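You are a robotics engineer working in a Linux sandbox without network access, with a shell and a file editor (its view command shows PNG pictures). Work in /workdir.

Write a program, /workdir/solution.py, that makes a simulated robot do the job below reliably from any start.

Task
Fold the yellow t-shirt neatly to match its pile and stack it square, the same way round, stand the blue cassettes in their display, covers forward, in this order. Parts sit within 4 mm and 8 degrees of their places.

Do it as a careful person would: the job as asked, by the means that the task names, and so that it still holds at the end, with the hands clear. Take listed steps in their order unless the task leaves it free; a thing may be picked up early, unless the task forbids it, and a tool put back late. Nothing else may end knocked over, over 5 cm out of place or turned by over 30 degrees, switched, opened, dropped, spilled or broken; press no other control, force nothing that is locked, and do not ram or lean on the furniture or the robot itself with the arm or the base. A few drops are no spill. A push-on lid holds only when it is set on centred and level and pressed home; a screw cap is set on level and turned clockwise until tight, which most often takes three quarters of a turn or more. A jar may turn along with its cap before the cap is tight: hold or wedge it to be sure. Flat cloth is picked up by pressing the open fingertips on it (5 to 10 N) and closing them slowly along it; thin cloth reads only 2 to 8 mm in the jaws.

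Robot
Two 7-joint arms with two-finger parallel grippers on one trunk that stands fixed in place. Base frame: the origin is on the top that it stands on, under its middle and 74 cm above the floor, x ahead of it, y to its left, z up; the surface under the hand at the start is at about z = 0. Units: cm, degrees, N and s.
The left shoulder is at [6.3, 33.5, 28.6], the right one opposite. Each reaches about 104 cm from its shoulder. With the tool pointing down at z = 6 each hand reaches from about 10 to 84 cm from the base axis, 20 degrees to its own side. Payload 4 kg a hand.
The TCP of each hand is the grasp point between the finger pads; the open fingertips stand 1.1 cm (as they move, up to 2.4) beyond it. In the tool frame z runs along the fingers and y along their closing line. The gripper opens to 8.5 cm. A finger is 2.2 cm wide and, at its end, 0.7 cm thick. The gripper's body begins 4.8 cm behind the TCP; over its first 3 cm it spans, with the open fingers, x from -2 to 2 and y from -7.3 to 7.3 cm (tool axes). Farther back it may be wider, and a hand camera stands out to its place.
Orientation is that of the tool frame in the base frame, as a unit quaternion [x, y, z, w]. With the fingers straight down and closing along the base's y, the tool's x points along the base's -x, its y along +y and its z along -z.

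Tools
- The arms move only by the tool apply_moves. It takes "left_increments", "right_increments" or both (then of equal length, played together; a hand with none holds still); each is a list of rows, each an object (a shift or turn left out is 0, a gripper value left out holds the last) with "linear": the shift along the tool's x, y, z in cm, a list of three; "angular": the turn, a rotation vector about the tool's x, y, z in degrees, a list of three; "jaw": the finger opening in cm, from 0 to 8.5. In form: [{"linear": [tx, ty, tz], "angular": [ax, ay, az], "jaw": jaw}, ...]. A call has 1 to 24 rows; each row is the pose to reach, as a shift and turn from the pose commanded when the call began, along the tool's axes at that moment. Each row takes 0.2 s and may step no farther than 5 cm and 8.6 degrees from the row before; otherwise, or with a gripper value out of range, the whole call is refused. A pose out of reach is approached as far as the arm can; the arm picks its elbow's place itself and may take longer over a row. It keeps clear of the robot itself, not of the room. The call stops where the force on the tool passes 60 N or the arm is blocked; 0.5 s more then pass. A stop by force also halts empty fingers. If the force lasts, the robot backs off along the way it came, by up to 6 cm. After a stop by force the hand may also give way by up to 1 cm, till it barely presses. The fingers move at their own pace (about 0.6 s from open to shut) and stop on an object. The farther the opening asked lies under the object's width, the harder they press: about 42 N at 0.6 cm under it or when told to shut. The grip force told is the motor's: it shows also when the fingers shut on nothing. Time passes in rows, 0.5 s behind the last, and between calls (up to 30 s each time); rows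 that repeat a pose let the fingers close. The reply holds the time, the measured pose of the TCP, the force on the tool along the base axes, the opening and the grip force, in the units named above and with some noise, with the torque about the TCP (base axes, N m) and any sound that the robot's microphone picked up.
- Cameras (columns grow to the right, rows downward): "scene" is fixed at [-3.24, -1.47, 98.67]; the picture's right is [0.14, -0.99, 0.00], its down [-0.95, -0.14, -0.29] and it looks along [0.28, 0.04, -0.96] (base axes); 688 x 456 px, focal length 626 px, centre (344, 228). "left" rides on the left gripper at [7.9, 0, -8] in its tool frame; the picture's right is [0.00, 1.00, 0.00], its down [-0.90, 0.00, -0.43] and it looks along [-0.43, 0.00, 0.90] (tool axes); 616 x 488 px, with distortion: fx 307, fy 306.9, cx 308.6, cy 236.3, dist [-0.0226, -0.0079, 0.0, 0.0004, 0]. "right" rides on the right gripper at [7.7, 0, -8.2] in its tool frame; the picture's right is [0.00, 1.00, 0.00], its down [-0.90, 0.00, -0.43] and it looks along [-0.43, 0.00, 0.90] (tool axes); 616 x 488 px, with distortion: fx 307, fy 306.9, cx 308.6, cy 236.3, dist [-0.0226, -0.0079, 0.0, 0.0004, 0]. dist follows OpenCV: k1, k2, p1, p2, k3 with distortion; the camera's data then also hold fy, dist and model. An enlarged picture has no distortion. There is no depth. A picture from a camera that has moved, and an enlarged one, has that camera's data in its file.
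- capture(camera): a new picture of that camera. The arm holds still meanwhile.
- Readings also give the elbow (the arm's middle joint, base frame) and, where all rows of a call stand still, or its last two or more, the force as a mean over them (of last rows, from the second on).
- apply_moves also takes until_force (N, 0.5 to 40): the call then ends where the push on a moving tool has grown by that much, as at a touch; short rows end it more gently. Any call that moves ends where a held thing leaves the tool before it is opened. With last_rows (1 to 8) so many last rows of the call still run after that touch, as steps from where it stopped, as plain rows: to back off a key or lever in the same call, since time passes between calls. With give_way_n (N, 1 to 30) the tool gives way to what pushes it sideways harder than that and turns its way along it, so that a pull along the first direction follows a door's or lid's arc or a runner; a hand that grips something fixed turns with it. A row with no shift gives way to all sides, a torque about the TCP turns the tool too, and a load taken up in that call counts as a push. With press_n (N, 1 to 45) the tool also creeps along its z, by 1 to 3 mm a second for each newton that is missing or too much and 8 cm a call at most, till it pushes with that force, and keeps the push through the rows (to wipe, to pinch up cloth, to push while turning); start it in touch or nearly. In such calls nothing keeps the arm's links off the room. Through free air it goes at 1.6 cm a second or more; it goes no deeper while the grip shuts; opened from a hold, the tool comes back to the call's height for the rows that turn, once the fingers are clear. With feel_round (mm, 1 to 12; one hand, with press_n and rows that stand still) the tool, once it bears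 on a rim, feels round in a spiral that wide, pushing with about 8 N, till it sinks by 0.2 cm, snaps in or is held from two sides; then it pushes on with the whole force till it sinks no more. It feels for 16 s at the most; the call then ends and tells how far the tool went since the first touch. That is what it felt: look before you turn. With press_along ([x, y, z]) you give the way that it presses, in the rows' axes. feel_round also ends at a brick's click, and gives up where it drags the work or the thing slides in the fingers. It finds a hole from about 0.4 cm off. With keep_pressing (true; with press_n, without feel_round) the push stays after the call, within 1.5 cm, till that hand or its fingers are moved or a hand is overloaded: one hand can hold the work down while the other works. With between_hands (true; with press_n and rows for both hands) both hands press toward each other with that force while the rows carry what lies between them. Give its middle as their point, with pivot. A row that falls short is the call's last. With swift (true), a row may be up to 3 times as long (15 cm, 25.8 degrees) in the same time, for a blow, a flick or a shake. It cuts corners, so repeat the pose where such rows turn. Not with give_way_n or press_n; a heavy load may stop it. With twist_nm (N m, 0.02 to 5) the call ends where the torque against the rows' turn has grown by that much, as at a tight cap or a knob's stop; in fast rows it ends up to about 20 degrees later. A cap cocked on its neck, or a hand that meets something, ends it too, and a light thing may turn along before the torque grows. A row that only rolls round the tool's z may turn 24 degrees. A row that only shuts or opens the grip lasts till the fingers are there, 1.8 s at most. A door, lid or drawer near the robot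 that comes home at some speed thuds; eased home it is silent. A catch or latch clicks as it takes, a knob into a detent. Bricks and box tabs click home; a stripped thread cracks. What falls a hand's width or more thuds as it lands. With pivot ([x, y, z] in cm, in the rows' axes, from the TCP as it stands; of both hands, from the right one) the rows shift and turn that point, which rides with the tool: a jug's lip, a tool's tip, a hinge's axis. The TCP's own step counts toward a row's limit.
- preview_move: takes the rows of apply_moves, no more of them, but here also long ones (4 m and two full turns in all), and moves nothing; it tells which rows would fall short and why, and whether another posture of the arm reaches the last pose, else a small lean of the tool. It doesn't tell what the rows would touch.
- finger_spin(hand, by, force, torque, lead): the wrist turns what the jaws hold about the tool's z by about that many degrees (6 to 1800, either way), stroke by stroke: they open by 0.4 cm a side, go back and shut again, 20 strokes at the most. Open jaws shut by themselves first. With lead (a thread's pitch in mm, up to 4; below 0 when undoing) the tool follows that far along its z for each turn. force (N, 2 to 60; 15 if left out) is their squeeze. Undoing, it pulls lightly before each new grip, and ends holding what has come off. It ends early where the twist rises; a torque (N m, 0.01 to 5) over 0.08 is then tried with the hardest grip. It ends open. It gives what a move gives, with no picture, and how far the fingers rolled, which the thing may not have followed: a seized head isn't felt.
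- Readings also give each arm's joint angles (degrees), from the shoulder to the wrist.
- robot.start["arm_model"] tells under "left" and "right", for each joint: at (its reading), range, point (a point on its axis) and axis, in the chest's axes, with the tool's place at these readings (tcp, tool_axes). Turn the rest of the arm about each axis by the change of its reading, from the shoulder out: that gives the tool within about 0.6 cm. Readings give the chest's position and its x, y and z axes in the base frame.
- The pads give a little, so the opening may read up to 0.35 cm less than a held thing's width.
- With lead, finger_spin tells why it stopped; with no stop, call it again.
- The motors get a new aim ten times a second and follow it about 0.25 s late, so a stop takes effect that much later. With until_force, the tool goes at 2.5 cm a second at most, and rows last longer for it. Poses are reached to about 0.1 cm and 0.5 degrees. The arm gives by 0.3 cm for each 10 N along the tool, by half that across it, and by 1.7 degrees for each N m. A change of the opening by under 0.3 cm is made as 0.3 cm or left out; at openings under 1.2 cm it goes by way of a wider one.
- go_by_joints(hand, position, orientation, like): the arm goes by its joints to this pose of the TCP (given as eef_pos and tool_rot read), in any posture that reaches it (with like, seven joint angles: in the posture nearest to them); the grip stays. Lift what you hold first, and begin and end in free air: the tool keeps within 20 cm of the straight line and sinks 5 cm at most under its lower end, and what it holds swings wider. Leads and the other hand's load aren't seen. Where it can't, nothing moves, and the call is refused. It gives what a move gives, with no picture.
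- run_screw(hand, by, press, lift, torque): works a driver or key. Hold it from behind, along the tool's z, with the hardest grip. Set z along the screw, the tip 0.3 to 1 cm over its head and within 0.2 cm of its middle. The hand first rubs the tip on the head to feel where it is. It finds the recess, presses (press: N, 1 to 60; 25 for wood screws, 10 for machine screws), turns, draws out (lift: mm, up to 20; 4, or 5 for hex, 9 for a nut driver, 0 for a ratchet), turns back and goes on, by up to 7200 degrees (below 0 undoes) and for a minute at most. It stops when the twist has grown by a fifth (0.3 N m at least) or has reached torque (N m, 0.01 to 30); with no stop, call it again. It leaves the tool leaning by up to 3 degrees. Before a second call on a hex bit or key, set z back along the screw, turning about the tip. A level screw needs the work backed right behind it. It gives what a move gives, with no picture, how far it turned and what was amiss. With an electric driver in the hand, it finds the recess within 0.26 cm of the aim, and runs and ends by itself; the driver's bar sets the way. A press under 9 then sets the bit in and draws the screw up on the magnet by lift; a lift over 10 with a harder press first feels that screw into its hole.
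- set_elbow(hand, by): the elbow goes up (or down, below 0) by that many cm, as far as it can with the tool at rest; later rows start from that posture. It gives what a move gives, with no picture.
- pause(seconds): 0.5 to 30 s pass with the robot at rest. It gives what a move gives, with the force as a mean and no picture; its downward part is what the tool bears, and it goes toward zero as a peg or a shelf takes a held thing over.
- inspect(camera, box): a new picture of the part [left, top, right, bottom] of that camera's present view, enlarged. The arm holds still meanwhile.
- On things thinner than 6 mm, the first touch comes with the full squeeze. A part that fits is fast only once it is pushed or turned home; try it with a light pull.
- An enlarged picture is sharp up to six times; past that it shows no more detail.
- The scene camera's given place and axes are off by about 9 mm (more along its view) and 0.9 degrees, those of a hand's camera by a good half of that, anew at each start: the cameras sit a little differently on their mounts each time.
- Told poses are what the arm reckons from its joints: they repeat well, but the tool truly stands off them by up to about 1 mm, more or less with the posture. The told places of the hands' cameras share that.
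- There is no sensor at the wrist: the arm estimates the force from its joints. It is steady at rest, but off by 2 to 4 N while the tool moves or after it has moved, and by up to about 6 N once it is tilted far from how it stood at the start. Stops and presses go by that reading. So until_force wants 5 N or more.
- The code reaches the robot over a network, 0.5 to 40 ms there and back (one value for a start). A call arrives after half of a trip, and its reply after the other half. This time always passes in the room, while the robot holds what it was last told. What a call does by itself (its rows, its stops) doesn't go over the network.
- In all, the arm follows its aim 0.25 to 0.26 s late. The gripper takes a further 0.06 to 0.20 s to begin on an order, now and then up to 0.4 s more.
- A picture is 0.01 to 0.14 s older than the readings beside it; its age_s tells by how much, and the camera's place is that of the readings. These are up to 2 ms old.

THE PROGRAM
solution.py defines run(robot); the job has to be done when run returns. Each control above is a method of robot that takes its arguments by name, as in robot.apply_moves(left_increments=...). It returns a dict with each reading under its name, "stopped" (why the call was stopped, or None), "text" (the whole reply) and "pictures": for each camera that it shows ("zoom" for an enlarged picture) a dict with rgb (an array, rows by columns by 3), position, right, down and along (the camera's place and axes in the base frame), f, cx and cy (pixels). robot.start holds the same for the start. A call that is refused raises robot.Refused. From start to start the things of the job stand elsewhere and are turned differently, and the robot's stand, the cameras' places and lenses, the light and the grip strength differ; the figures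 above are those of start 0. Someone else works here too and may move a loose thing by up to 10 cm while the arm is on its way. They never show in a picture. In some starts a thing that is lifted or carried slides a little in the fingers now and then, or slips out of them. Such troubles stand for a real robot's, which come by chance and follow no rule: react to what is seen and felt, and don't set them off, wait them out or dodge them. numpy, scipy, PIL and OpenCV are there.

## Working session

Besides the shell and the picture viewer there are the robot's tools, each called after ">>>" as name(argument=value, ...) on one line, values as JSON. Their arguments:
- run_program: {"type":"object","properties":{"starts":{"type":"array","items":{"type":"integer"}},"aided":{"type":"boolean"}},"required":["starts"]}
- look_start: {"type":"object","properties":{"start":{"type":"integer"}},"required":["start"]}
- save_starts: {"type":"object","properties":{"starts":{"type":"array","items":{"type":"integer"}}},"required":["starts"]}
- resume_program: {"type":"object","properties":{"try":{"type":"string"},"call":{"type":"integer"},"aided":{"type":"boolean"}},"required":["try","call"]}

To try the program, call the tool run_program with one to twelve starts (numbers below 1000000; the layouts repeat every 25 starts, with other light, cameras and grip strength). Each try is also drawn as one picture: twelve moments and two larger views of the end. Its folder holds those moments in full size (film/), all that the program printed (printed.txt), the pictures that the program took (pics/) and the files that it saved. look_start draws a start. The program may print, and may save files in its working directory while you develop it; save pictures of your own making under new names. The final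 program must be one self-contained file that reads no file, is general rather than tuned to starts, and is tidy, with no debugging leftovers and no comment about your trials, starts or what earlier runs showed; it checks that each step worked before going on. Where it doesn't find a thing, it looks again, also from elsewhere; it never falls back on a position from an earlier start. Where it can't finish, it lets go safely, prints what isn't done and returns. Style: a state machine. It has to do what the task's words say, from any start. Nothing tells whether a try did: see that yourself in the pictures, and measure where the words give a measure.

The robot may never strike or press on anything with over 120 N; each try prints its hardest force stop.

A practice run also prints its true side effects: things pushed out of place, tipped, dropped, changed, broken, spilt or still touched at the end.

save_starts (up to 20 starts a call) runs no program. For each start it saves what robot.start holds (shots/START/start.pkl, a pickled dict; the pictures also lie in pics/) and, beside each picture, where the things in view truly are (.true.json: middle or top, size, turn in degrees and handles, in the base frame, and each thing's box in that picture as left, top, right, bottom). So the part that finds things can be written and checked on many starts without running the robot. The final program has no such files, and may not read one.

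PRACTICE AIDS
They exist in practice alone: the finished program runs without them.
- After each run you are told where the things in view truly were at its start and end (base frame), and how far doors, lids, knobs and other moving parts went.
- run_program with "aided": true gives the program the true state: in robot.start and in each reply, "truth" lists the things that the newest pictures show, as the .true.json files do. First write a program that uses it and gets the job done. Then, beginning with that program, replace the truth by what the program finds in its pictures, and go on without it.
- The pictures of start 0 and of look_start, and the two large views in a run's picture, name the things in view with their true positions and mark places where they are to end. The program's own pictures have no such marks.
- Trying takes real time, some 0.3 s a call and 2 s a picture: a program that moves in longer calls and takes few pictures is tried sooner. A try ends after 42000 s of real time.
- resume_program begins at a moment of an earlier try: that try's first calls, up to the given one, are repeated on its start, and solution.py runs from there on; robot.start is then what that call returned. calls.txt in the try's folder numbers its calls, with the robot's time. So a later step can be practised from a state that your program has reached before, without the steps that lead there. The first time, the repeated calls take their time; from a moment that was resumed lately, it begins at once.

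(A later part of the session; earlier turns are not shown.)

```bash
cd /workdir; cat dev/cloth.py dev/job1.py
```

```text
# ---------------------------------------------------------------- the t-shirt and its pile
# A shirt's frame lies in the middle of its hem, or of its folded end, with x toward the collar.

CELL = 0.2                      # of a map of the cloth
BODY_WIDTH, BODY_LENGTH = 31.2, 44.5
PILE_TOP = 5.1

Cloth = namedtuple("Cloth", "points outline printed whole")
Corner = namedtuple("Corner", "place outward angle index")
Panel = namedtuple("Panel", "frame width length flaw")


def local(thing, points):
    return (np.asarray(points) - thing[:2, 3]) @ thing[:2, :2]


def on(thing, x, y):
    return thing[:2, 3] + thing[:2, :2] @ [x, y]


def see_cloth(pictures, middle, half):
    """The largest piece of yellow cloth within `half` of `middle`, mapped at that height; or None."""
    warm = red = seen = 0
    for picture in pictures:
        layers = [picture.view(image, frame(middle), half, CELL) for image in (picture.warm, picture.red, picture.clear)]
        warm, red, seen = (np.where(seen, old, new) for old, new in zip((warm, red, seen), layers))
    places = np.array(middle[:2]) + CELL * (np.moveaxis(np.indices(seen.shape), 0, -1) - np.array(seen.shape) // 2)
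    yellow = ((warm + 0.5 * red > 0.42) & (warm > 0.25) & (red > -0.05) & (seen > 0)).astype(np.uint8)
    yellow = cv2.morphologyEx(cv2.morphologyEx(yellow, cv2.MORPH_CLOSE, np.ones((3, 3))), cv2.MORPH_OPEN, np.ones((3, 3)))
    outline = max(cv2.findContours(yellow, cv2.RETR_EXTERNAL, cv2.CHAIN_APPROX_NONE)[0], key=cv2.contourArea, default=None)
    if outline is None or cv2.contourArea(outline) * CELL ** 2 < 25:
        return None
    mask = cv2.drawContours(np.zeros_like(yellow), [outline], 0, 1, -1)
    inner = cv2.erode(mask, np.ones((7, 7))) > 0
    printed = inner & (red - warm > np.median((red - warm)[mask > 0]) + 0.13) & (red > np.median(red[mask > 0]) + 0.05)
    whole = not (cv2.dilate(mask, np.ones((7, 7))) > seen).any()
    return Cloth(places[mask > 0], places[outline[:, 0, 1], outline[:, 0, 0]], places[printed], whole)


def corners(cloth, reach=2.2):
    """The jutting corners of the outline, each with the heading in which it points."""
    count, line = int(reach / CELL), cloth.outline
    before, after = (np.roll(line, shift, axis=0) - line for shift in (count, -count))
    turning = np.sign(cv2.contourArea(line.astype(np.float32), True))
    angle = np.degrees(np.arctan2(turning * (after[:, 0] * before[:, 1] - after[:, 1] * before[:, 0]),
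                                  (before * after).sum(axis=1))) % 360 + 1e-6 * np.arange(len(line))
    sharpest = np.min([np.roll(angle, shift) for shift in range(-count, count + 1)], axis=0)
    return [Corner(line[k], heading(-before[k] / norm(before[k]) - after[k] / norm(after[k])), angle[k], k)
            for k in np.flatnonzero((angle <= sharpest) & (angle < 145))]


def spread_from(corner, place):
    """How well a corner serves to pull the cloth away from that place: the farther and sharper, the better."""
    return norm(corner.place - place) - 0.03 * corner.angle


def far_corners(cloth, ends):
    """Two corners by which to stretch the cloth: those farthest apart or, where it has just been stretched
    between `ends`, the one that hung lowest and the end farther from that one."""
    found = corners(cloth)
    if len(found) < 2:
        found = [Corner(place, heading(place - cloth.points.mean(axis=0)), 180, 0) for place in cloth.outline[::10]]
    if ends is None:
        return max(itertools.combinations(found, 2), key=lambda c: spread_from(c[0], c[1].place) - 0.03 * c[1].angle)
    across = unit(heading(ends[1] - ends[0]) + 90)
    lowest = max(found, key=lambda corner: abs((corner.place - ends[0]) @ across) - 0.03 * corner.angle)
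    end = max(ends, key=lambda place: norm(place - lowest.place))
    return lowest, min(found, key=lambda corner: norm(corner.place - end) + 0.03 * corner.angle)


def find_hem(cloth):
    """The frame and the length of the edge that is most like the hem, or None:
    straight between two square corners, as long as the body is wide, and far from the print."""
    best, line = (6, None), cloth.outline
    for first, second in itertools.permutations(corners(cloth, 3), 2):
        chord = second.place - first.place
        between = np.roll(line, -first.index, axis=0)[:(second.index - first.index) % len(line) + 1]
        hem = frame([*(first.place + second.place) / 2, 0], heading(chord) + 90)
        hem = hem if np.median(local(hem, cloth.points)[:, 0]) > 0 else hem @ TURNED
        bow = abs(local(hem, between)[:, 0]).max()
        cost = abs(norm(chord) - BODY_WIDTH + 0.7) + 2 * bow + (abs(first.angle - 90) + abs(second.angle - 90)) / 40
        cost += 3 * ((local(hem, cloth.printed)[:, 0] < 9).sum() * CELL ** 2 > 5)
        if cost < best[0] and norm(chord) > BODY_WIDTH - 3.5:
            best = cost, (hem, norm(chord))
    note('hem', round(best[0], 1))
    return best[1]


def fit_panel(cloth, yaw, reach):
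    """The part of the cloth that has two straight sides for `reach` from the end at which it begins along yaw.
    Its flaw is the most that these sides stray from two parallel lines."""
    for _ in range(3):
        axes = frame([0, 0, 0], yaw)
        along, across = local(axes, cloth.points).T
        stations = np.percentile(along, 0.5) + np.arange(3, reach)
        sides = np.array([[pick(across[abs(along - min(s, along.max())) < CELL]) for s in stations] for pick in (np.min, np.max)])
        half = len(stations) // 2
        yaw += math.degrees(math.atan(np.median(sides[:, half:2 * half] - sides[:, :half]) / half))
    right, left = np.median(sides, axis=1)
    middle = (left + right) / 2
    end = np.median([along[abs(across - middle - k * (left - right) / 12) < CELL].min(initial=99) for k in range(-5, 6)])
    return Panel(axes @ frame([end, middle, 0]), left - right + CELL, along.max() - end + CELL,
                 abs(sides - [[right], [left]]).max())


def face_up(cloth, hem):
    """Whether the side with the print is on top at the hem: the broad lettering then lies before the round logo."""
    along, across = local(hem, cloth.printed).T
    if len(along) * CELL ** 2 < 6:
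        return False
    aside = abs(across - np.median(across))
    broad = (aside > 4.6) & (aside < 8.5)
    note('face', len(along) * CELL ** 2, broad.sum() * CELL ** 2, np.median(along[broad]) if broad.any() else 0, np.median(along[aside < 3]))
    return broad.sum() * CELL ** 2 > 1.5 and np.median(along[broad]) < np.percentile(along[aside < 3], 55)


def find_packet(cloth):
    """The panel of a folded shirt. Its print lies nearer to the folded end than to the collar."""
    middle, _, angle = cv2.minAreaRect(cloth.outline.astype(np.float32))
    if len(cloth.printed) * CELL ** 2 < 15:
        return None
    return fit_panel(cloth, nearest_turn(angle, heading(middle - cloth.printed.mean(axis=0)), 90), 17)


def both(middle, line, half, z, cams, lean=(0, 0), inward=(0, 0)):
    """The poses of two hands on a line that runs from the right one to the left one; `cams` count from that line."""
    return {hand: pose(np.add(middle, side * half * unit(line)), z, line + cam, np.subtract(lean, side * tilt * unit(line)))
            for hand, side, cam, tilt in zip(HANDS, (1, -1), cams, inward)}


def paths(*stops):
    return {hand: [stop[hand] for stop in stops] for hand in stops[0]}
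    # ---- handling cloth

    def holds_cloth(self, hand):
        return 0.07 < self.arms.width(hand) < 2.2

    def half_span(self):
        return norm(self.arms.at["left"][:2] - self.arms.at["right"][:2]) / 2

    def check_hold(self, hands):
        if not all(self.holds_cloth(hand) for hand in hands):
            raise Trouble("a hand does not hold the cloth")

    def pinch(self, goals, over=1.5):
        """Presses the open fingertips on the cloth and shuts them along it. A hand that stays empty tries again."""
        goals = {hand: leaned(hand, goal, unit(goal[3]))[0] for hand, goal in goals.items()}
        self.move({hand: [up(self.arms.at[hand], max(0, 18 - self.arms.at[hand][2])), up(goal, 17), up(goal, over)]
                   for hand, goal in goals.items()}, jaw=4)
        empty = list(goals)
        for force in (7, 9.5, 6):
            self.arms.play({hand: [(self.arms.at[hand], jaw) for jaw in [None] * 7 + [2.9, 1.8, 0.8, 0, 0]] for hand in empty},
                           press_n=force)
            empty = [hand for hand in empty if not self.holds_cloth(hand)]
            if not empty:
                return
            self.arms.play({hand: [(up(goals[hand], over), 4)] * 3 for hand in empty})
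        self.arms.play({hand: [(self.arms.at[hand], 4)] * 2 for hand in goals})
        raise Trouble("the fingers do not catch the cloth")

    def carry(self, *stops, **options):
        self.move(paths(*stops), **options)
        self.check_hold(stops[0])

    def lay(self, *stops, step=3.6, onward=(0, 0)):
        """Trails the cloth along the stops and lets go at the last one.
        The open fingers go `onward` as they rise, which brushes the pinched edge flat."""
        rows = self.arms.rows(paths(*stops), step)
        ends = {hand: row[-1][0] for hand, row in rows.items()}
        brushed = {hand: end + [*onward, 1.5, 0, 0, 0] for hand, end in ends.items()}
        away = self.arms.rows({hand: [stop, up(stop, 6)] for hand, stop in brushed.items()}, [1.8, 3.5], ends)
        if not self.arms.play({hand: rows[hand] + [(end, None), (end, 2.5)] + away[hand] for hand, end in ends.items()}):
            raise Trouble(self.arms.reading["stopped"] or "a hand fell short of its goal")

    def withdraw(self):
        """Takes the right hand out of the view, while the left one rises."""
        left, right = (self.arms.at[hand] for hand in HANDS)
        self.arms.go({"left": [up(left, max(0, 22 - left[2])), pose(0.5 * (left[:2] + (34, 24)), max(left[2], 34), left[3] / 2)],
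                      "right": [up(right, max(0, 20 - right[2])), WAITING]}, jaw=4)

    def trail(self, hand):
        """Lets the shirt hang from one hand and trails it out on the table."""
        at, cam = self.arms.at[hand], -20 if hand == "left" else 60
        way = [up(at, max(0, 50 - at[2])), pose((42, 26), 52, cam), pose((38, 22), 36, cam), pose((30, 0), 4, cam)]
        self.ends, self.survey = None, self.survey_shirt
        self.lay(*({hand: stop} for stop in way))

    def see_shirt(self, area=TABLE_MAP):
        """Maps the shirt on the table, from as many views as that takes."""
        pictures, cloth = [], None
        pile = [(x, y, z) for x in (-1.5, self.pile.length + 1.5) for y in (-11, 11) for z in (0, PILE_TOP + 0.5)]
        for view in SHIRT_VIEWS:
            picture = self.look(*view)
            picture.clear &= 1 - picture.covered(self.pile.frame, pile)
            pictures.append(picture)
            cloth = see_cloth(pictures, *area)
            if cloth and cloth.whole:
                break
        if cloth is None:
            raise Trouble("the t-shirt is not to be seen")
        self.pictures = pictures
        return cloth

    def see_pile(self, height):
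        """Maps the pile from straight above its middle."""
        for place in ([] if self.pile is None else [on(self.pile.frame, self.pile.length / 2, 0)]) + PILE_VIEWS:
            for _ in range(3):
                cloth = see_cloth([self.look((*place, height), 48, 0)], (*place, height), (20, 18))
                if cloth is None:
                    break
                middle = (cloth.outline.min(axis=0) + cloth.outline.max(axis=0)) / 2
                if cloth.whole and norm(middle - place) < 4 and find_packet(cloth):
                    return cloth
                place = middle
        raise Trouble("the pile is not to be seen")

    def let_go(self):
        """After a trouble: puts down what is still held, and looks again."""
        holding = [hand for hand in HANDS if self.holds_cloth(hand) and self.arms.at[hand][2] > 4][-1:]
        for hand in HANDS:
            if hand not in holding:
                at = self.arms.at[hand]
                self.arms.play({hand: [(at, 4)] * 2})
                self.arms.go({hand: [up(at, max(0, 20 - at[2])), WAITING if hand == "right" else pose((36, 50), 40, 0)]})
        for hand in holding:
            self.trail(hand)
        return self.survey

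    # ---- the t-shirt

    def survey_pile(self):
        self.pile = find_packet(self.see_pile(PILE_TOP - 1.5))
        note('pile', difference(np.eye(4), self.pile.frame)[[0, 1, 5]], np.array(self.pile[1:]))
        return self.survey_shirt

    def survey_shirt(self):
        """Sees how far the shirt is spread, and picks the step that takes it further."""
        self.survey = self.survey_shirt
        self.withdraw()
        cloth = self.see_shirt()
        found = find_hem(cloth)
        if found is None:
            return self.open_shirt
        hem, width = found
        body = fit_panel(cloth, heading(hem[:2, 0]), 21)
        flat = abs(body.width - BODY_WIDTH) < 2 and body.flaw < 1.5 and body.length > BODY_LENGTH - 2.5
        self.face = len(cloth.printed) * CELL ** 2 > 20 if flat else face_up(cloth, hem)
        note('body', flat, self.face, difference(np.eye(4), body.frame)[[0, 1, 5]], np.array(body[1:]), width)
        if flat and self.face and (abs(difference(SPREAD, body.frame)) < [5, 7, 1, 1, 1, 20]).all():
            self.panel = body
            return self.fold_first_side
        self.panel = Panel(hem, width, 0, 0)
        return self.spread_shirt if self.spreadings < 2 and self.hem_grips() else self.open_shirt

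    def open_shirt(self):
        """Takes the shirt by two far corners, stretches it and lays it down. Held by its cuffs, it bares its hem."""
        first, second = sorted(far_corners(see_cloth(self.pictures, *WORK_AREA), self.ends), key=lambda c: c.place[1])
        loyalty = 0.5 * (self.ends is not None)
        self.ends, self.spreadings = None, 0
        cam = nearest_turn(first.outward, -40, 180) if first.place[1] > 0 else nearest_turn(first.outward, 90, 180)
        self.left(ASIDE)
        self.pinch({"right": pose(first.place - 1.7 * unit(first.outward), 0, cam)})
        self.carry({"right": pose(first.place, 4, cam)}, {"right": pose((38, 0), 9, -50)}, step=3.5)
        second = max(corners(self.see_shirt(WORK_AREA)), default=second, key=lambda corner: (
            spread_from(corner, self.arms.at["right"][:2]) - loyalty * norm(corner.place - second.place)))
        self.pinch({"left": pose(second.place - 1.7 * unit(second.outward), 0, -22)})
        middle, line, cams = np.array([30, 5]), 165, (-180, -180)
        self.carry({"left": up(self.arms.at["left"], 12), "right": pose((42, 0), 14, -35)},
                   both(middle, line, np.clip(self.half_span() + 2, 14, 22), 32, cams))
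        self.arms.go(paths(both(middle, line, 29, 32, cams)), 0.5, until_force=5)
        self.check_hold(HANDS)
        half = self.half_span() - 0.7
        stops = [both(middle + way * unit(73), line, min(half, span), z, cams)
                 for way, span, z in ((8, half, 25), (18, half - 1.5, 16), (26, 19, 8), (30, 16, 2.5))]
        self.lay(*stops)
        self.ends = [stop[:2] for stop in stops[-1].values()]
        return self.survey_shirt

    def hem_grips(self):
        """The middle, line and half span of the grips on the hem that bring the print on top; None if out of reach."""
        hem, half = self.panel.frame, self.panel.width / 2 - 0.8
        line = nearest_turn(heading(hem[:2, 0]) + (90 if self.face else -90), 80)
        left, right = (grip[:2] for grip in both(on(hem, 0.8, 0), line, half, 0, (0, 0)).values())
        if -35 < line < 195 and norm(right - SHOULDER["left"][:2]) > 18 and max(left[0], right[0]) < 50.5:
            return on(hem, 0.8, 0), line, half
        return None

    def spread_shirt(self):
        """Lifts the shirt by the corners of its hem, and drags it in over the table's edge with the print on top."""
        (middle, line, half), cams, square = self.hem_grips(), (-180, 0), heading(SPREAD[:2, 1])
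        self.ends, self.spreadings = None, self.spreadings + 1
        self.pinch(both(middle, line, half, 0, cams))
        self.carry(both(np.clip(on(self.panel.frame, 6, 0), (22, 10), (48, 24)), line, half, 22, cams),
                   both((39, 17), 0.65 * line + 0.35 * square, half, 38, cams),
                   both((45, 19), 0.3 * line + 0.7 * square, half, 42, cams),
                   *(both((x, 18), 92, half, z, cams) for x, z in ((55, 40), (58, 22))))
        self.lay(*(both(on(SPREAD, way, 0), square, half - slack, z, cams, (-lean, 0))
                   for way, slack, z, lean in ((36, 0, 6, 0), (12, 0, 3, 0), (2, 0, 2, 22), (0, 0.5, 0.8, 26))),
                 onward=-3 * SPREAD[:2, 0])
        return self.survey_shirt

    def fold_first_side(self):
        """Lifts the shirt along the line of its right fold, and drags it in over the table's edge with that side under."""
        fold = self.panel.frame @ frame([1.6, V['line1'], 0])
        half, cams = min(18.5, (48 - fold[0, 3]) / fold[0, 0] / 2), (-180, 0)
        line = heading(fold[:2, 0]) + 180
        self.pinch(both(on(fold, half, 0), line, half, 0, cams))
        y = STRIP[1, 3] - 1.6 - half
        self.carry(both(on(fold, half, 7), line, half, 14, cams), both(on(fold, half + 3, 14), line - 5, half, 30, cams),
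                   both((48, y), 125, half, 31, cams), both((57, y), 90, half, 29, cams), both((57, y), 90, half, 19, cams))
        end, lean = V['end1']
        self.lay(*(both((x, y), 90, half - slack, z, cams, (-lean, 0))
                   for x, slack, z, lean in ((46, 0, 16, 0), (38, 0, 11, 0), (end + 4, 0, 4, 0.7 * lean), (end, 0.3, 0.8, lean))),
                 onward=(-3, 0))
        return self.survey_strip

    def survey_strip(self):
        """Measures the shirt after a fold along its length."""
        self.survey = self.survey_strip
        self.withdraw()
        cloth = self.see_shirt()
        self.panel = strip = fit_panel(cloth, heading(STRIP[:2, 0]), 20)
        right, left = np.percentile(local(strip.frame, cloth.outline)[:, 1], (0, 100)) * [-1, 1] - strip.width / 2
        note('strip', difference(np.eye(4), strip.frame)[[0, 1, 5]], np.array(strip[1:]), right, left,
             np.median(local(strip.frame, cloth.printed), axis=0))
        if strip.flaw > 2.5 or right > 2.5 or abs(strip.length - BODY_LENGTH) > 4 or strip.width < FOLDED_WIDTH - 3.5:
            return self.open_shirt
        return self.stack_shirt if strip.width < FOLDED_WIDTH + 3 else self.fold_second_side

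    def fold_second_side(self):
        """Lifts the shirt along the line of its left fold, and lays it back with that side under."""
        half, cams = 18.2, (-180, 0)
        fold = self.panel.frame @ frame([1.6 + half, V['line2'] - self.panel.width / 2, 0])
        line, outward = heading(fold[:2, 0]) + 180, fold[:2, 1]
        self.pinch(both(on(fold, 0, 0), line, half, 0, cams))
        end, tilt = V['end2']
        self.lay(*(both(on(fold, 0, way), line, half - slack, z, cams, lean * outward) for way, slack, z, lean in (
            (-4, 0, 7, 0), (-13, 0, 12.5, 0), (-11, 0, 11.5, 0), (-5, 0, 5, 0.7 * tilt), (end, 0.3, 1, tilt))),
            step=3, onward=3 * outward)
        return self.survey_strip

    def stack_shirt(self):
        """Lifts the strip across its middle, so that it doubles, and lays it on the pile with the collar on top."""
        self.pile = find_packet(self.see_pile(PILE_TOP - 1.5))
        cross = self.panel.frame @ frame([self.panel.length - FOLDED_LENGTH, 0, 0])
        half, cams, inward = self.panel.width / 2 - V['inset'], (-180, -180), (0, 22)
        line, pile = nearest_turn(heading(cross[:2, 0]) - 90, 180), self.pile.frame
        across, away = nearest_turn(heading(pile[:2, 0]) - 90, 90), -pile[:2, 0]
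        self.pinch(both(on(cross, 0, 0), line, half, 0, cams, inward=(0, 17)), over=2)
        self.carry(both(on(cross, 0, 0), line, half, 14, cams, inward=(0, 17)),
                   both(on(cross, -6, 0), line - 5, half, 30, cams, inward=(0, 17)),
                   both((28, 42), (line + across) / 2, half, 31, cams, (-12, 0), (0, 18)),
                   both(on(pile, 24, 0), across, half, 29, cams, -27 * away, inward))
        self.survey = self.survey_stack
        self.lay(*(both(on(pile, way, 0), across, half, PILE_TOP + z, cams, lean * away, inward) for way, z, lean in (
            (23, 21, -27), (12, 11.5, -3), (4, 4.4, 20), (1.2, 1.7, 30))), step=3, onward=V['brush'] * away)
        return self.survey_stack

    def survey_stack(self):
        """Compares the outline of the stack with that of the pile before."""
        self.withdraw()
        cloth = self.see_pile(PILE_TOP + 0.8)
        along, across = local(self.pile.frame, cloth.outline).T
        note('stack', along.min(), along.max(), across.min(), across.max(), np.median(local(self.pile.frame, cloth.printed), axis=0))
        if self.visits["survey_stack"] == 1:
            return self.unstack_shirt
        self.undone.pop(0)
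        return self.finish

    def unstack_shirt(self):
        """Takes the shirt off the pile again, by its shoulder."""
        self.pinch({"left": pose(on(self.pile.frame, self.pile.length - 6, 5), PILE_TOP + 1, 0)}, over=2)
        self.trail("left")
        return self.survey_shirt
```

```bash
cd /workdir; cat dev/cam.py dev/tape.py dev/job2.py
```

```text
# ---------------------------------------------------------------- pictures

TABLE_TINT = (-0.2, 0.08)       # log red / green and log green / blue of the table under white light
FINGER_SLOPE = 0.03             # the fingers fill a hand's picture below this slope from its axis


class Picture:
    """A hand camera's picture, undistorted and white-balanced; `mount` corrects the camera's told place."""

    def __init__(self, data, mount):
        self.lens = np.array([[data["f"], 0, data["cx"]], [0, data.get("fy", data["f"]), data["cy"]], [0, 0, 1.0]])
        self.rgb = cv2.undistort(np.ascontiguousarray(data["rgb"]), self.lens, np.array(data.get("dist", [0] * 5), float))
        self.told = np.eye(4)
        self.told[:3] = np.column_stack([data["right"], data["down"], data["along"], data["position"]])
        self.place = self.told @ mount
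        self.grey = cv2.cvtColor(self.rgb, cv2.COLOR_RGB2GRAY).astype(np.float32)
        self.shade = np.log(cv2.GaussianBlur(self.grey, (0, 0), 0.7) + 20)
        red, green, blue = cv2.split(np.log(cv2.GaussianBlur(self.rgb, (0, 0), 0.8).astype(np.float32) + 8))
        self.red, self.warm = red - green, green - blue
        table = (self.red < -0.03) & (self.warm > 0.03) & (green > 4.2)
        self.table_shade = np.median(self.shade[table]) if table.any() else 5.0
        if table.mean() > 0.01:
            self.red += TABLE_TINT[0] - np.median(self.red[table])
            self.warm += TABLE_TINT[1] - np.median(self.warm[table])
        self.clear = np.zeros(self.grey.shape, np.uint8)
        self.clear[8:int(data["cy"] + FINGER_SLOPE * data["f"]), 12:-12] = 1

    def matrix(self, thing, place=None):
        return self.lens @ (np.linalg.inv(self.place if place is None else place) @ thing)[:3]

    def pixels(self, thing, points, place=None):
        """Where points given in the frame `thing` show."""
        matrix = self.matrix(thing, place)
        seen = np.asarray(points, float) @ matrix[:, :3].T + matrix[:, 3]
        return seen[..., :2] / np.maximum(seen[..., 2:], 1e-2)

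    def values(self, image, thing, points):
        return cv2.remap(image, self.pixels(thing, points)[None].astype(np.float32), None, cv2.INTER_LINEAR)[0]

    def covered(self, thing, corners):
        """The mask of the convex body with these corners."""
        hull = cv2.convexHull(np.clip(self.pixels(thing, corners), -3000, 3000).round().astype(np.int32))
        return cv2.fillConvexPoly(np.zeros_like(self.clear), hull, 1)

    def on_level(self, pixel, z):
        """The point at which a pixel's ray comes to the height z."""
        ray = self.place[:3, :3] @ np.linalg.solve(self.lens, [*pixel, 1])
        return self.place[:3, 3] + ray * (z - self.place[2, 3]) / ray[2]

    def view(self, image, plane, half, cell):
        """The image laid on the x-y plane of a frame: rows go along x, columns along y."""
        rows, columns = 2 * np.round(np.divide(half, cell)).astype(int) + 1
        cells = np.array([[0, cell, -cell * (rows // 2)], [cell, 0, -cell * (columns // 2)], [0, 0, 0], [0, 0, 1]])
        return cv2.warpPerspective(image, self.matrix(plane) @ cells, (int(columns), int(rows)),
                                   flags=cv2.INTER_LINEAR | cv2.WARP_INVERSE_MAP)


Line = namedtuple("Line", "x y z half axis sign")       # a level edge; it gets brighter along sign * axis


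def rectangle(x, y, z, half_x, half_y, sign):
    """The lines of a level rectangle that is brighter (1) or darker (-1) than what lies round it."""
    return ([Line(x + side * half_x, y, z, half_y * 0.85, 0, -side * sign) for side in (-1, 1)]
            + [Line(x, y + side * half_y, z, half_x * 0.85, 1, -side * sign) for side in (-1, 1)])


def search(picture, lines, guesses, half, cell=0.15, keep=1):
    """Slides a pattern of lines up to `half` along the x and y of each guessed frame.
    Returns the `keep` best (score, frame) for each guess, the best of all first."""
    margin = np.array([max(abs(line[k]) + line.half * (line.axis != k) for line in lines) for k in (0, 1)]) + 2 * cell
    inner = np.round(np.divide(half, cell)).astype(int)
    weights = np.sqrt([line.half for line in lines])
    found = []
    for guess in guesses:
        slopes, score = {}, 0
        for z in {line.z for line in lines}:
            view, clear = (picture.view(image, guess @ frame([0, 0, z]), half + margin, cell)
                           for image in (picture.shade, picture.clear))
            slope = [cv2.Sobel(view, -1, axis, 1 - axis) * clear for axis in (0, 1)]
            slopes[z] = slope / np.sqrt(slope[0] ** 2 + slope[1] ** 2 + 0.3)
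        for line, weight in zip(lines, weights / weights.sum()):
            count = 2 * int(line.half / cell) + 1
            mean = cv2.blur(slopes[line.z][line.axis], (1, count) if line.axis else (count, 1))
            row, column = np.array(mean.shape) // 2 - inner + np.round(np.divide(line[:2], cell)).astype(int)
            score = score + weight * np.clip(line.sign * mean[row:, column:][:2 * inner[0] + 1, :2 * inner[1] + 1], -0.2, 1)
        for _ in range(keep):
            peak = np.unravel_index(score.argmax(), score.shape)
            found.append((float(score[peak]), guess @ frame([*(peak - inner) * cell, 0])))
            cv2.circle(score, (int(peak[1]), int(peak[0])), int(1.5 / cell), -9, -1)
    return sorted(found, key=lambda pair: -pair[0])


def edge_samples(lines):
    """Points along the lines, each with its line's direction and the way across it to the brighter side."""
    return np.array([(line[:3] + s * np.eye(3)[1 - line.axis], np.eye(3)[1 - line.axis], line.sign * np.eye(3)[line.axis])
                     for line in lines for s in np.linspace(-line.half, line.half, 6 + int(1.5 * line.half))])


def edges_near(picture, thing, samples, reach):
    """For each sample, the picture's edge within `reach` pixels: its place, its normal, whether there is one."""
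    points, along, across = samples.transpose(1, 0, 2)
    at = picture.pixels(thing, points)
    normal = (picture.pixels(thing, points + 0.1 * along) - at)[:, ::-1] * [1, -1]
    normal *= np.sign((normal * (picture.pixels(thing, points + 0.1 * across) - at)).sum(1, keepdims=True))
    normal /= np.linalg.norm(normal, axis=1, keepdims=True) + 1e-9
    steps = np.arange(-reach - 1, reach + 1.1, 0.5)
    grid = at[:, None] + steps[:, None] * normal[:, None]
    profile = np.mean([cv2.remap(picture.grey, (grid + side * normal[:, None, ::-1] * [1, -1]).astype(np.float32), None,
                                 cv2.INTER_LINEAR) for side in (-1, 0, 1)], axis=0)
    slope = profile[:, 3:] - profile[:, :-3]
    peak = slope[:, 1:-1].argmax(axis=1) + 1
    before, top, after = (slope[np.arange(len(at)), peak + k] for k in (-1, 0, 1))
    there = (top > 0.05 * (profile.mean(axis=1) + 20)) & (top >= before) & (top >= after)
    offset = steps[peak] + 0.75 + 0.25 * (before - after) / np.minimum(before - 2 * top + after, -1e-6)
    return at + offset[:, None] * normal, normal, there & (picture.values(picture.clear, thing, points) > 0)


def fit_edges(views, thing, slack, mount_slack=np.zeros(6), reaches=(4, 3, 2, 2)):
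    """Moves a thing, by about `slack` along and about its own axes, till its edges lie on those of the pictures.
    A view is a picture, the samples of the edges, and where the thing seems to be in it.
    Returns the thing's frame, the camera's mount, and the share of the samples in sight that met an edge."""
    pictures, samples, seeming = zip(*views)
    slack = np.concatenate([slack, mount_slack])
    free = np.flatnonzero(slack)
    mount = np.linalg.inv(pictures[0].told) @ pictures[0].place
    values = np.zeros(len(free))

    def solution(values):
        change = np.zeros(12)
        change[free] = values * slack[free]
        return thing @ shifted(change[:6]), mount @ shifted(change[6:])

    def misses(values):
        moved, mounted = solution(values)
        return np.concatenate([((p.pixels(moved, s[there, 0], p.told @ mounted) - at[there]) * normal[there]).sum(1)
                               for p, s, (at, normal, there) in zip(pictures, samples, edges)] + [0.3 * values])

    for reach in reaches:
        edges = [edges_near(*view, reach) for view in zip(pictures, seeming, samples)]
        values = least_squares(misses, values, loss="soft_l1" if reach == reaches[0] else "cauchy",
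                               f_scale=0.5, max_nfev=15).x
        moved, mounted = solution(values)
        seeming = [p.place @ np.linalg.inv(p.told @ mounted) @ moved for p in pictures]
    in_sight = sum(p.values(p.clear, where, s[:, 0]).sum() for p, where, s in zip(pictures, seeming, samples))
    return moved, mounted, (abs(misses(values)[:-len(free)]) < 0.9).sum() / max(in_sight, 12)


def fit(picture, samples, thing, slack, reaches=(4, 3, 2, 2)):
    """The same in one picture: the thing's frame and the share met."""
    return fit_edges([(picture, samples, thing)], thing, slack, reaches=reaches)[::2]


# ---------------------------------------------------------------- the stand and the cassettes
# The stand's frame lies on the table under its middle, with x toward its front. A cassette's frame
# lies in its middle, with y toward its cover and z toward its spine.

BOARD_TOP = 0.9
POCKETS = [(6.3 - 4.2 * k, 3.05 + 1.61 * k) for k in range(4)]      # x of the middle, z of the rim
POCKET_HALF, POCKET_DEPTH = (0.98, 5.59), 1.55
STAND_CORNERS = [(x + dx, y, top) for x, z in POCKETS for dx in (-2.1, 2.1) for y in (-6.4, 6.4) for top in (BOARD_TOP, z)]
CASSETTE_HALF = np.array([5.45, 0.85, 3.5])
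CASSETTE_CORNERS = np.array(list(itertools.product((-1, 1), repeat=3))) * CASSETTE_HALF
LABEL_HALF = (5.16, 0.70)
LABEL_LINES = rectangle(0, 0, 3.5, *LABEL_HALF, 1)
STRIPE_LINES = [Line(0, 0.405, 3.5, 4.6, 1, -1), Line(0, 0.578, 3.5, 4.6, 1, 1)]
FAR_SPINE, NEAR_SPINE = edge_samples(LABEL_LINES[:3]), edge_samples(LABEL_LINES[:3] + STRIPE_LINES)
TURNED = frame([0, 0, 0], 180)
GRIP_DEPTH, GRIP_LEAN = 2.8, 8      # of the fingertips under a cassette's spine; of the hand along it
LEFT_AZIMUTH = -55              # the way in which the left arm reaches to the display


def seat(pocket):
    """The frame of a cassette that stands in a pocket, in the stand's frame."""
    x, rim = POCKETS[pocket]
    return frame([x, 0, rim - POCKET_DEPTH + CASSETTE_HALF[2]], -90)


def entry(side):
    """The way into a pocket, in the seat's frame: one end dips and feels across for the pocket,
    slides up to the pocket's end, and then the other end comes down."""
    way = [(0.45, 0.35, -0.5, 7), (0.45, 0.35, 0, 7), (0.45, 0.35, 0.2, 7), (0.45, 0.2, 0.22, 7), (0.45, 0.07, 0.24, 7),
           (0.45, -0.07, 0.26, 7), (0.45, -0.2, 0.28, 7), (0.45, -0.35, 0.3, 7), (0.45, -0.35, 0.32, 7), (0.45, -0.1, 0.4, 7),
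           (0.45, 0.1, 0.5, 7), (0.2, 0.1, 0.6, 7), (-0.15, 0, 0.7, 7), (-0.15, 0, 0.75, 7), (-0.2, 0, 0.85, 5),
           (-0.2, 0, 1, 2.5), (0, 0, 1.15, 0)]
    corner = CASSETTE_HALF * [1, 0, 1]
    return [frame(np.array([along, side * across, POCKET_DEPTH - depth]) - corner, 0, -tilt) @ frame(corner)
            for along, across, depth, tilt in way]


def stand_lines(filled):
    """The rims of the empty pockets and the labels in the filled ones."""
    return [line for k, (x, rim) in enumerate(POCKETS) for line in (
        rectangle(x, 0, seat(k)[2, 3] + CASSETTE_HALF[2], *LABEL_HALF[::-1], 1) if k in filled
        else rectangle(x, 0, rim, *POCKET_HALF, -1))]


def wood(picture):
    return ((abs(picture.red - 0.23) < 0.15) & (abs(picture.warm - 0.1) < 0.17)).astype(np.uint8)


def find_stand(picture, filled, heights=(0,)):
    """The stand's frame as it seems in one picture, or None."""
    brown = cv2.morphologyEx(wood(picture) & (picture.shade > 3.7), cv2.MORPH_OPEN, np.ones((3, 3), np.uint8)) & picture.clear
    count, parts, sizes, _ = cv2.connectedComponentsWithStats(cv2.dilate(brown, np.ones((25, 25), np.uint8)))
    if count < 2:
        return None
    brown &= parts == 1 + sizes[1:, cv2.CC_STAT_AREA].argmax()
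    x, y, _ = picture.on_level(np.argwhere(brown).mean(axis=0)[::-1], 5.0)
    lines = stand_lines(filled)
    found = search(picture, lines, [frame([x, y, z], yaw) for yaw in range(-48, 49, 4) for z in heights], (7, 6), keep=3)
    _, stand = max(found[:30], key=lambda pair: pair[0] - 1.5 * (
        brown > picture.covered(pair[1], STAND_CORNERS)).sum() / brown.sum())
    stand, met = fit(picture, edge_samples(lines), stand, [1, 1, 1, 1, 1, 2] if len(heights) > 1 else [1, 1, 0.1, 0, 0, 2])
    return stand if met > 0.5 else None


def pocket_empty(picture, stand, pocket):
    x, rim = POCKETS[pocket]
    met = fit(picture, edge_samples(rectangle(x, 0, rim, *POCKET_HALF, -1)), stand, [0.05, 0.05, 0, 0, 0, 0], (2,))[1]
    note('empty', met)
    return met > 0.5


def stands_in(place, cassette):
    return (abs(difference(place, cassette)) < [0.6, 0.7, 0.35, 5, 3, 5]).all()


def along_spine(y):
    return [(x, y, CASSETTE_HALF[2]) for x in np.linspace(-4.8, 4.8, 20)]


def facing(picture, cassette):
    """The cassette's frame, turned if need be so that the label's blue stripe lies on the side of y."""
    sides = [np.median(picture.values(picture.warm, cassette, along_spine(y))) for y in (-0.5, 0.5)]
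    return cassette if sides[1] <= sides[0] else cassette @ TURNED


def far_spine(picture, guess, height_slack):
    """The frame of a level cassette seen from afar near the guess, or None: a white label in a dark border."""
    cassette, met = fit(picture, FAR_SPINE, facing(picture, guess), [1, 1, height_slack, 0, 0, 2], (4, 3, 2))
    margin, border = ([picture.values(picture.shade, cassette, along_spine(y)) for y in ys]
                      for ys in ((-0.6, -0.5, -0.4), (-0.9, -0.8)))
    margin, border = np.max(margin, axis=0), np.min(border, axis=0)
    white = (np.percentile(margin, 15) > picture.table_shade and np.percentile(margin - border, 15) > 0.08
             and -0.19 < np.median(picture.values(picture.red, cassette, along_spine(-0.4))) < 0.08)
    note('far', round(met, 2), white, difference(guess, cassette))
    return cassette if met > 0.86 and white and norm(difference(guess, cassette)[:3]) < 1.5 else None


def find_spines(picture, known):
    """The frames of the cassettes that stand upright on the board or the table, apart from the known ones."""
    x, y, _ = picture.on_level((picture.lens[0, 2], picture.lens[1, 2] / 2), 7.5)
    guesses = [frame([x, y, floor + CASSETTE_HALF[2]], yaw) for yaw in range(-90, 90, 3) for floor in (BOARD_TOP, 0)]
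    found = []
    for score, guess in search(picture, LABEL_LINES, guesses, (28, 28), 0.18, keep=5):
        if score > 0.6 and all((abs(difference(other, guess)[:2]) > [8, 1.5]).any() for other in known + found):
            cassette = far_spine(picture, guess, 0.5)
            found += [] if cassette is None else [cassette]
    return found


def near_spine(picture, guess, half, turns=(np.eye(4),)):
    """The frame of a cassette seen from close by within `half` of the guess, perhaps tipped toward one end; or None."""
    clear = picture.clear
    picture.clear = clear | picture.covered(guess, CASSETTE_CORNERS[1::2] * [1.4, 1.5, 1])
    guesses = [guess @ frame([0, 0, z], yaw, pitch) for z in np.arange(-half[2], half[2] + 0.01, 0.25)
               for yaw in (-2, 0, 2) for pitch in range(-15, 16, 3)]
    fits = [fit(picture, NEAR_SPINE, cassette @ turn, [1, 0.5, 1, 0, 5, 1], (5, 4, 3, 2))
            for _, cassette in search(picture, LABEL_LINES, guesses, half[:2], 0.1)[:5] for turn in turns]
    picture.clear = clear
    cassette, met = max(fits, key=lambda pair: pair[1])
    note('spine', round(met, 2), difference(guess, cassette))
    return cassette if met > 0.8 and (abs(difference(guess, cassette)[:3]) < np.add(half, 0.7)).all() else None


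def levelled(thing):
    return frame([*thing[:2, 3], 0], heading(thing[:2, 0]))


def spine_grip(cassette):
    """The hand pose that holds a cassette by its faces from the spine's side."""
    grips = [frame_pose(cassette @ turn @ frame([0, 0, CASSETTE_HALF[2] - GRIP_DEPTH], 0, -GRIP_LEAN), LEFT_AZIMUTH)
             for turn in (np.eye(4), TURNED)]
    return grips[0] if abs(grips[0][3] - LEFT_AZIMUTH) < 150 else grips[1]


def in_jaws(held):
    """A cassette's frame in the hand's, as the flat jaws force it: midway between them and parallel to them."""
    along = held[:3, 0] * [1, 0, 1] / norm(held[[0, 2], 0])
    across = np.array([0, np.sign(held[1, 1]), 0])
    squared = frame(held[:3, 3] * [1, 0, 1])
    squared[:3, :3] = np.column_stack([along, across, np.cross(along, across)])
    return squared

    # ---- the cassettes

    def see_stand(self, picture):
        """Follows the stand in this picture, with the cassettes in it. False if it is not where it was."""
        clear = picture.clear
        for k in self.filled:
            place = self.stand @ seat(k)
            faces = picture.covered(place, CASSETTE_CORNERS) > picture.covered(place, CASSETTE_CORNERS[1::2] * [1.1, 1.5, 1])
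            picture.clear = picture.clear & ~faces
        empty = [line for line in stand_lines(self.filled) if line in stand_lines([])]
        stand, met = fit(picture, edge_samples(empty or stand_lines(self.filled)), self.stand,
                         [0.5, 0.5, 0.02, 0, 0, 1], (5, 3, 2, 2))
        picture.clear = clear
        note('stand', round(met, 2), difference(self.stand, stand))
        if met > 0.7:
            self.stand = levelled(stand)
        return met > 0.7

    def locate_stand(self):
        """Looks for the stand, first where it was. Returns the picture that shows it."""
        for x, y in [self.stand[:2, 3] + 3 * self.stand[:2, 0]] + STAND_VIEWS:
            picture = self.look((x, y, 8), 32, -90)
            if self.see_stand(picture):
                return picture
            for filled in [self.filled] + [list(range(count)) for count in range(5)]:
                stand = find_stand(picture, filled)
                if stand is not None:
                    self.stand = levelled(stand)
                    return picture
        raise Trouble("the display is not to be seen")

    def survey_cassettes(self):
        """Sees which pockets are filled and where the other cassettes are, and picks the next one."""
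        picture = self.locate_stand()
        places = [self.stand @ seat(k) for k in range(len(POCKETS))]
        labels = [search(picture, LABEL_LINES, [up_by @ place for up_by in (np.eye(4), frame([0, 0, POCKET_DEPTH]))],
                         (0.5, 0.7), 0.1)[0] for place in places]
        self.filled = [k for k, (score, _) in enumerate(labels) if score > 0.65]
        self.seated &= set(self.filled)
        loose = [facing(picture, labels[k][1]) for k in self.filled if k not in self.seated]
        if len(self.filled) == len(POCKETS) and not loose:
            self.undone.pop()
            return self.finish
        for view in [None] + STAND_VIEWS:
            if not loose:
                picture = picture if view is None else self.look((*view, 8), 32, -90)
                loose = [cassette for cassette in find_spines(picture, [places[k] for k in self.filled])
                         if (abs(difference(self.stand, cassette)[:2]) > [8.4, 6.4]).any()]
        note('survey', self.filled, [difference(np.eye(4), c)[[0, 1, 2, 5]] for c in loose])
        if not loose:
            return self.seek_fallen
        self.cassette = max(loose, key=lambda c: c[1, 3] + 20 * min(
            [4] + [norm(c[:3, 3] - other[:3, 3]) for other in loose if other is not c]))
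        return self.take_cassette

    def top(self):
        """The height of the highest thing in the stand."""
        return max([POCKETS[-1][1]] + [seat(k)[2, 3] + CASSETTE_HALF[2] for k in self.filled])

    def take_cassette(self):
        """Grips the cassette by its faces from above, once a close look shows it still there."""
        for _ in range(4):
            self.travel(back(spine_grip(self.cassette), GRIP_DEPTH + 3.5), self.top() + 3, jaw=3.4)
            cassette = near_spine(self.arms.picture(self.mount), self.cassette, (1.5, 1.2, 1.0), (np.eye(4), TURNED))
            if cassette is None:
                raise Trouble("the cassette is no longer there")
            moved, self.cassette = abs(difference(self.cassette, cassette)), cassette
            if (moved < [0.7, 0.5, 1.5, 5, 5, 3]).all():
                break
        else:
            raise Trouble("the cassette's place is unclear")
        for k in self.filled:
            if stands_in(self.stand @ seat(k), cassette):
                self.seated.add(k)
                return self.survey_cassettes
        self.filled = [k for k in self.filled if norm(difference(self.stand @ seat(k), cassette)[:2]) > 1.5]
        self.left(back(spine_grip(cassette), GRIP_DEPTH + 1))
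        if self.touch(spine_grip(cassette), 8):
            raise Trouble("the fingers met something beside the cassette")
        if abs(self.jaw(1.2) - 2 * CASSETTE_HALF[1]) > 0.3:
            raise Trouble("the fingers did not shut on the cassette")
        self.held = in_jaws(np.linalg.inv(self.hand()) @ cassette)
        return self.insert_cassette

    def see_held(self):
        """Measures how the cassette sits in the fingers. Returns the picture, with the cassette masked."""
        picture, hand = self.arms.picture(self.mount), self.hand()
        cassette = near_spine(picture, hand @ in_jaws(self.held) @ frame([0, 0, -0.5]), (1.8, 0.4, 1.25))
        if cassette is None or self.arms.width("left") < 1.4:
            raise Trouble("the cassette is not rightly in the fingers")
        self.held = np.linalg.inv(hand) @ cassette
        note('held', difference(np.eye(4), self.held))
        picture.clear = picture.clear & (1 - picture.covered(cassette, CASSETTE_CORNERS * [1.03, 1.15, 1]))
        return picture

    def carrying(self, cassette):
        """The hand pose that brings the held cassette to this frame."""
        return frame_pose(cassette @ np.linalg.inv(self.held), LEFT_AZIMUTH)

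    def insert_cassette(self):
        """Carries the cassette to the first empty pocket, sights both there, and works it in till it stands."""
        if self.held[0, 0] < 0:
            return self.put_down
        pocket = min(set(range(len(POCKETS))) - set(self.filled))
        for side in (1, -1, 1):
            clearance = self.top() + 1.2 + CASSETTE_HALF[2] - seat(pocket)[2, 3]
            beside = self.carrying(self.stand @ frame([-4.2 if pocket < 2 else 4.2, 0, clearance]) @ seat(pocket))
            self.travel(beside, beside[2])
            picture = self.see_held()
            if not self.see_stand(picture) or not pocket_empty(picture, self.stand, pocket):
                raise Trouble("the empty pocket is not where it was")
            place = self.stand @ seat(pocket)
            self.travel(up(self.carrying(place), POCKET_DEPTH + 1.2), beside[2])
            self.see_held()
            way = [self.carrying(place @ step) for step in entry(side)]
            self.left(way[0])
            if self.arms.play({"left": [(step, None) for step in way[1:]]}, until_force=16):
                self.touch(up(way[-1], -1.1), step=0.4)
            self.see_held()
            note('down', difference(place, self.hand() @ self.held))
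            if stands_in(place, self.hand() @ self.held):
                self.filled.append(pocket)
                self.seated.add(pocket)
                self.release()
                return self.survey_cassettes
        raise Trouble("the cassette does not go into its pocket")

    def release(self):
        self.held = None
        self.jaw(min(8.5, max(2.8, self.arms.width("left") + 1.1)))
        self.left(back(self.arms.at["left"], 5))

    def put_down(self):
        """Stands a cassette that is still held on the free table, to be gripped anew, and draws the hand up."""
        held = self.held is not None and self.arms.width("left") > 1.4
        if held:
            self.cassette = frame([*next(self.free_spots), CASSETTE_HALF[2]])
            spot = self.carrying(self.cassette)
            self.travel(up(spot, 2.5), self.top() + 7)
            self.touch(up(spot, -2))
        self.release()
        return self.take_cassette if held else self.survey_cassettes

    def seek_fallen(self):
        for cam, slant in ((-90, 0), (-180, 25), (0, 20), (-90, 30)):
            self.look((38, -19, 2), 28, cam, slant)
        return self.finish

    def finish(self):
        """Takes the hands clear."""
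        self.travel(pose((34, 10), 30, -30), 20, jaw=8.5)


def run(robot):
    Job(robot).run()
```

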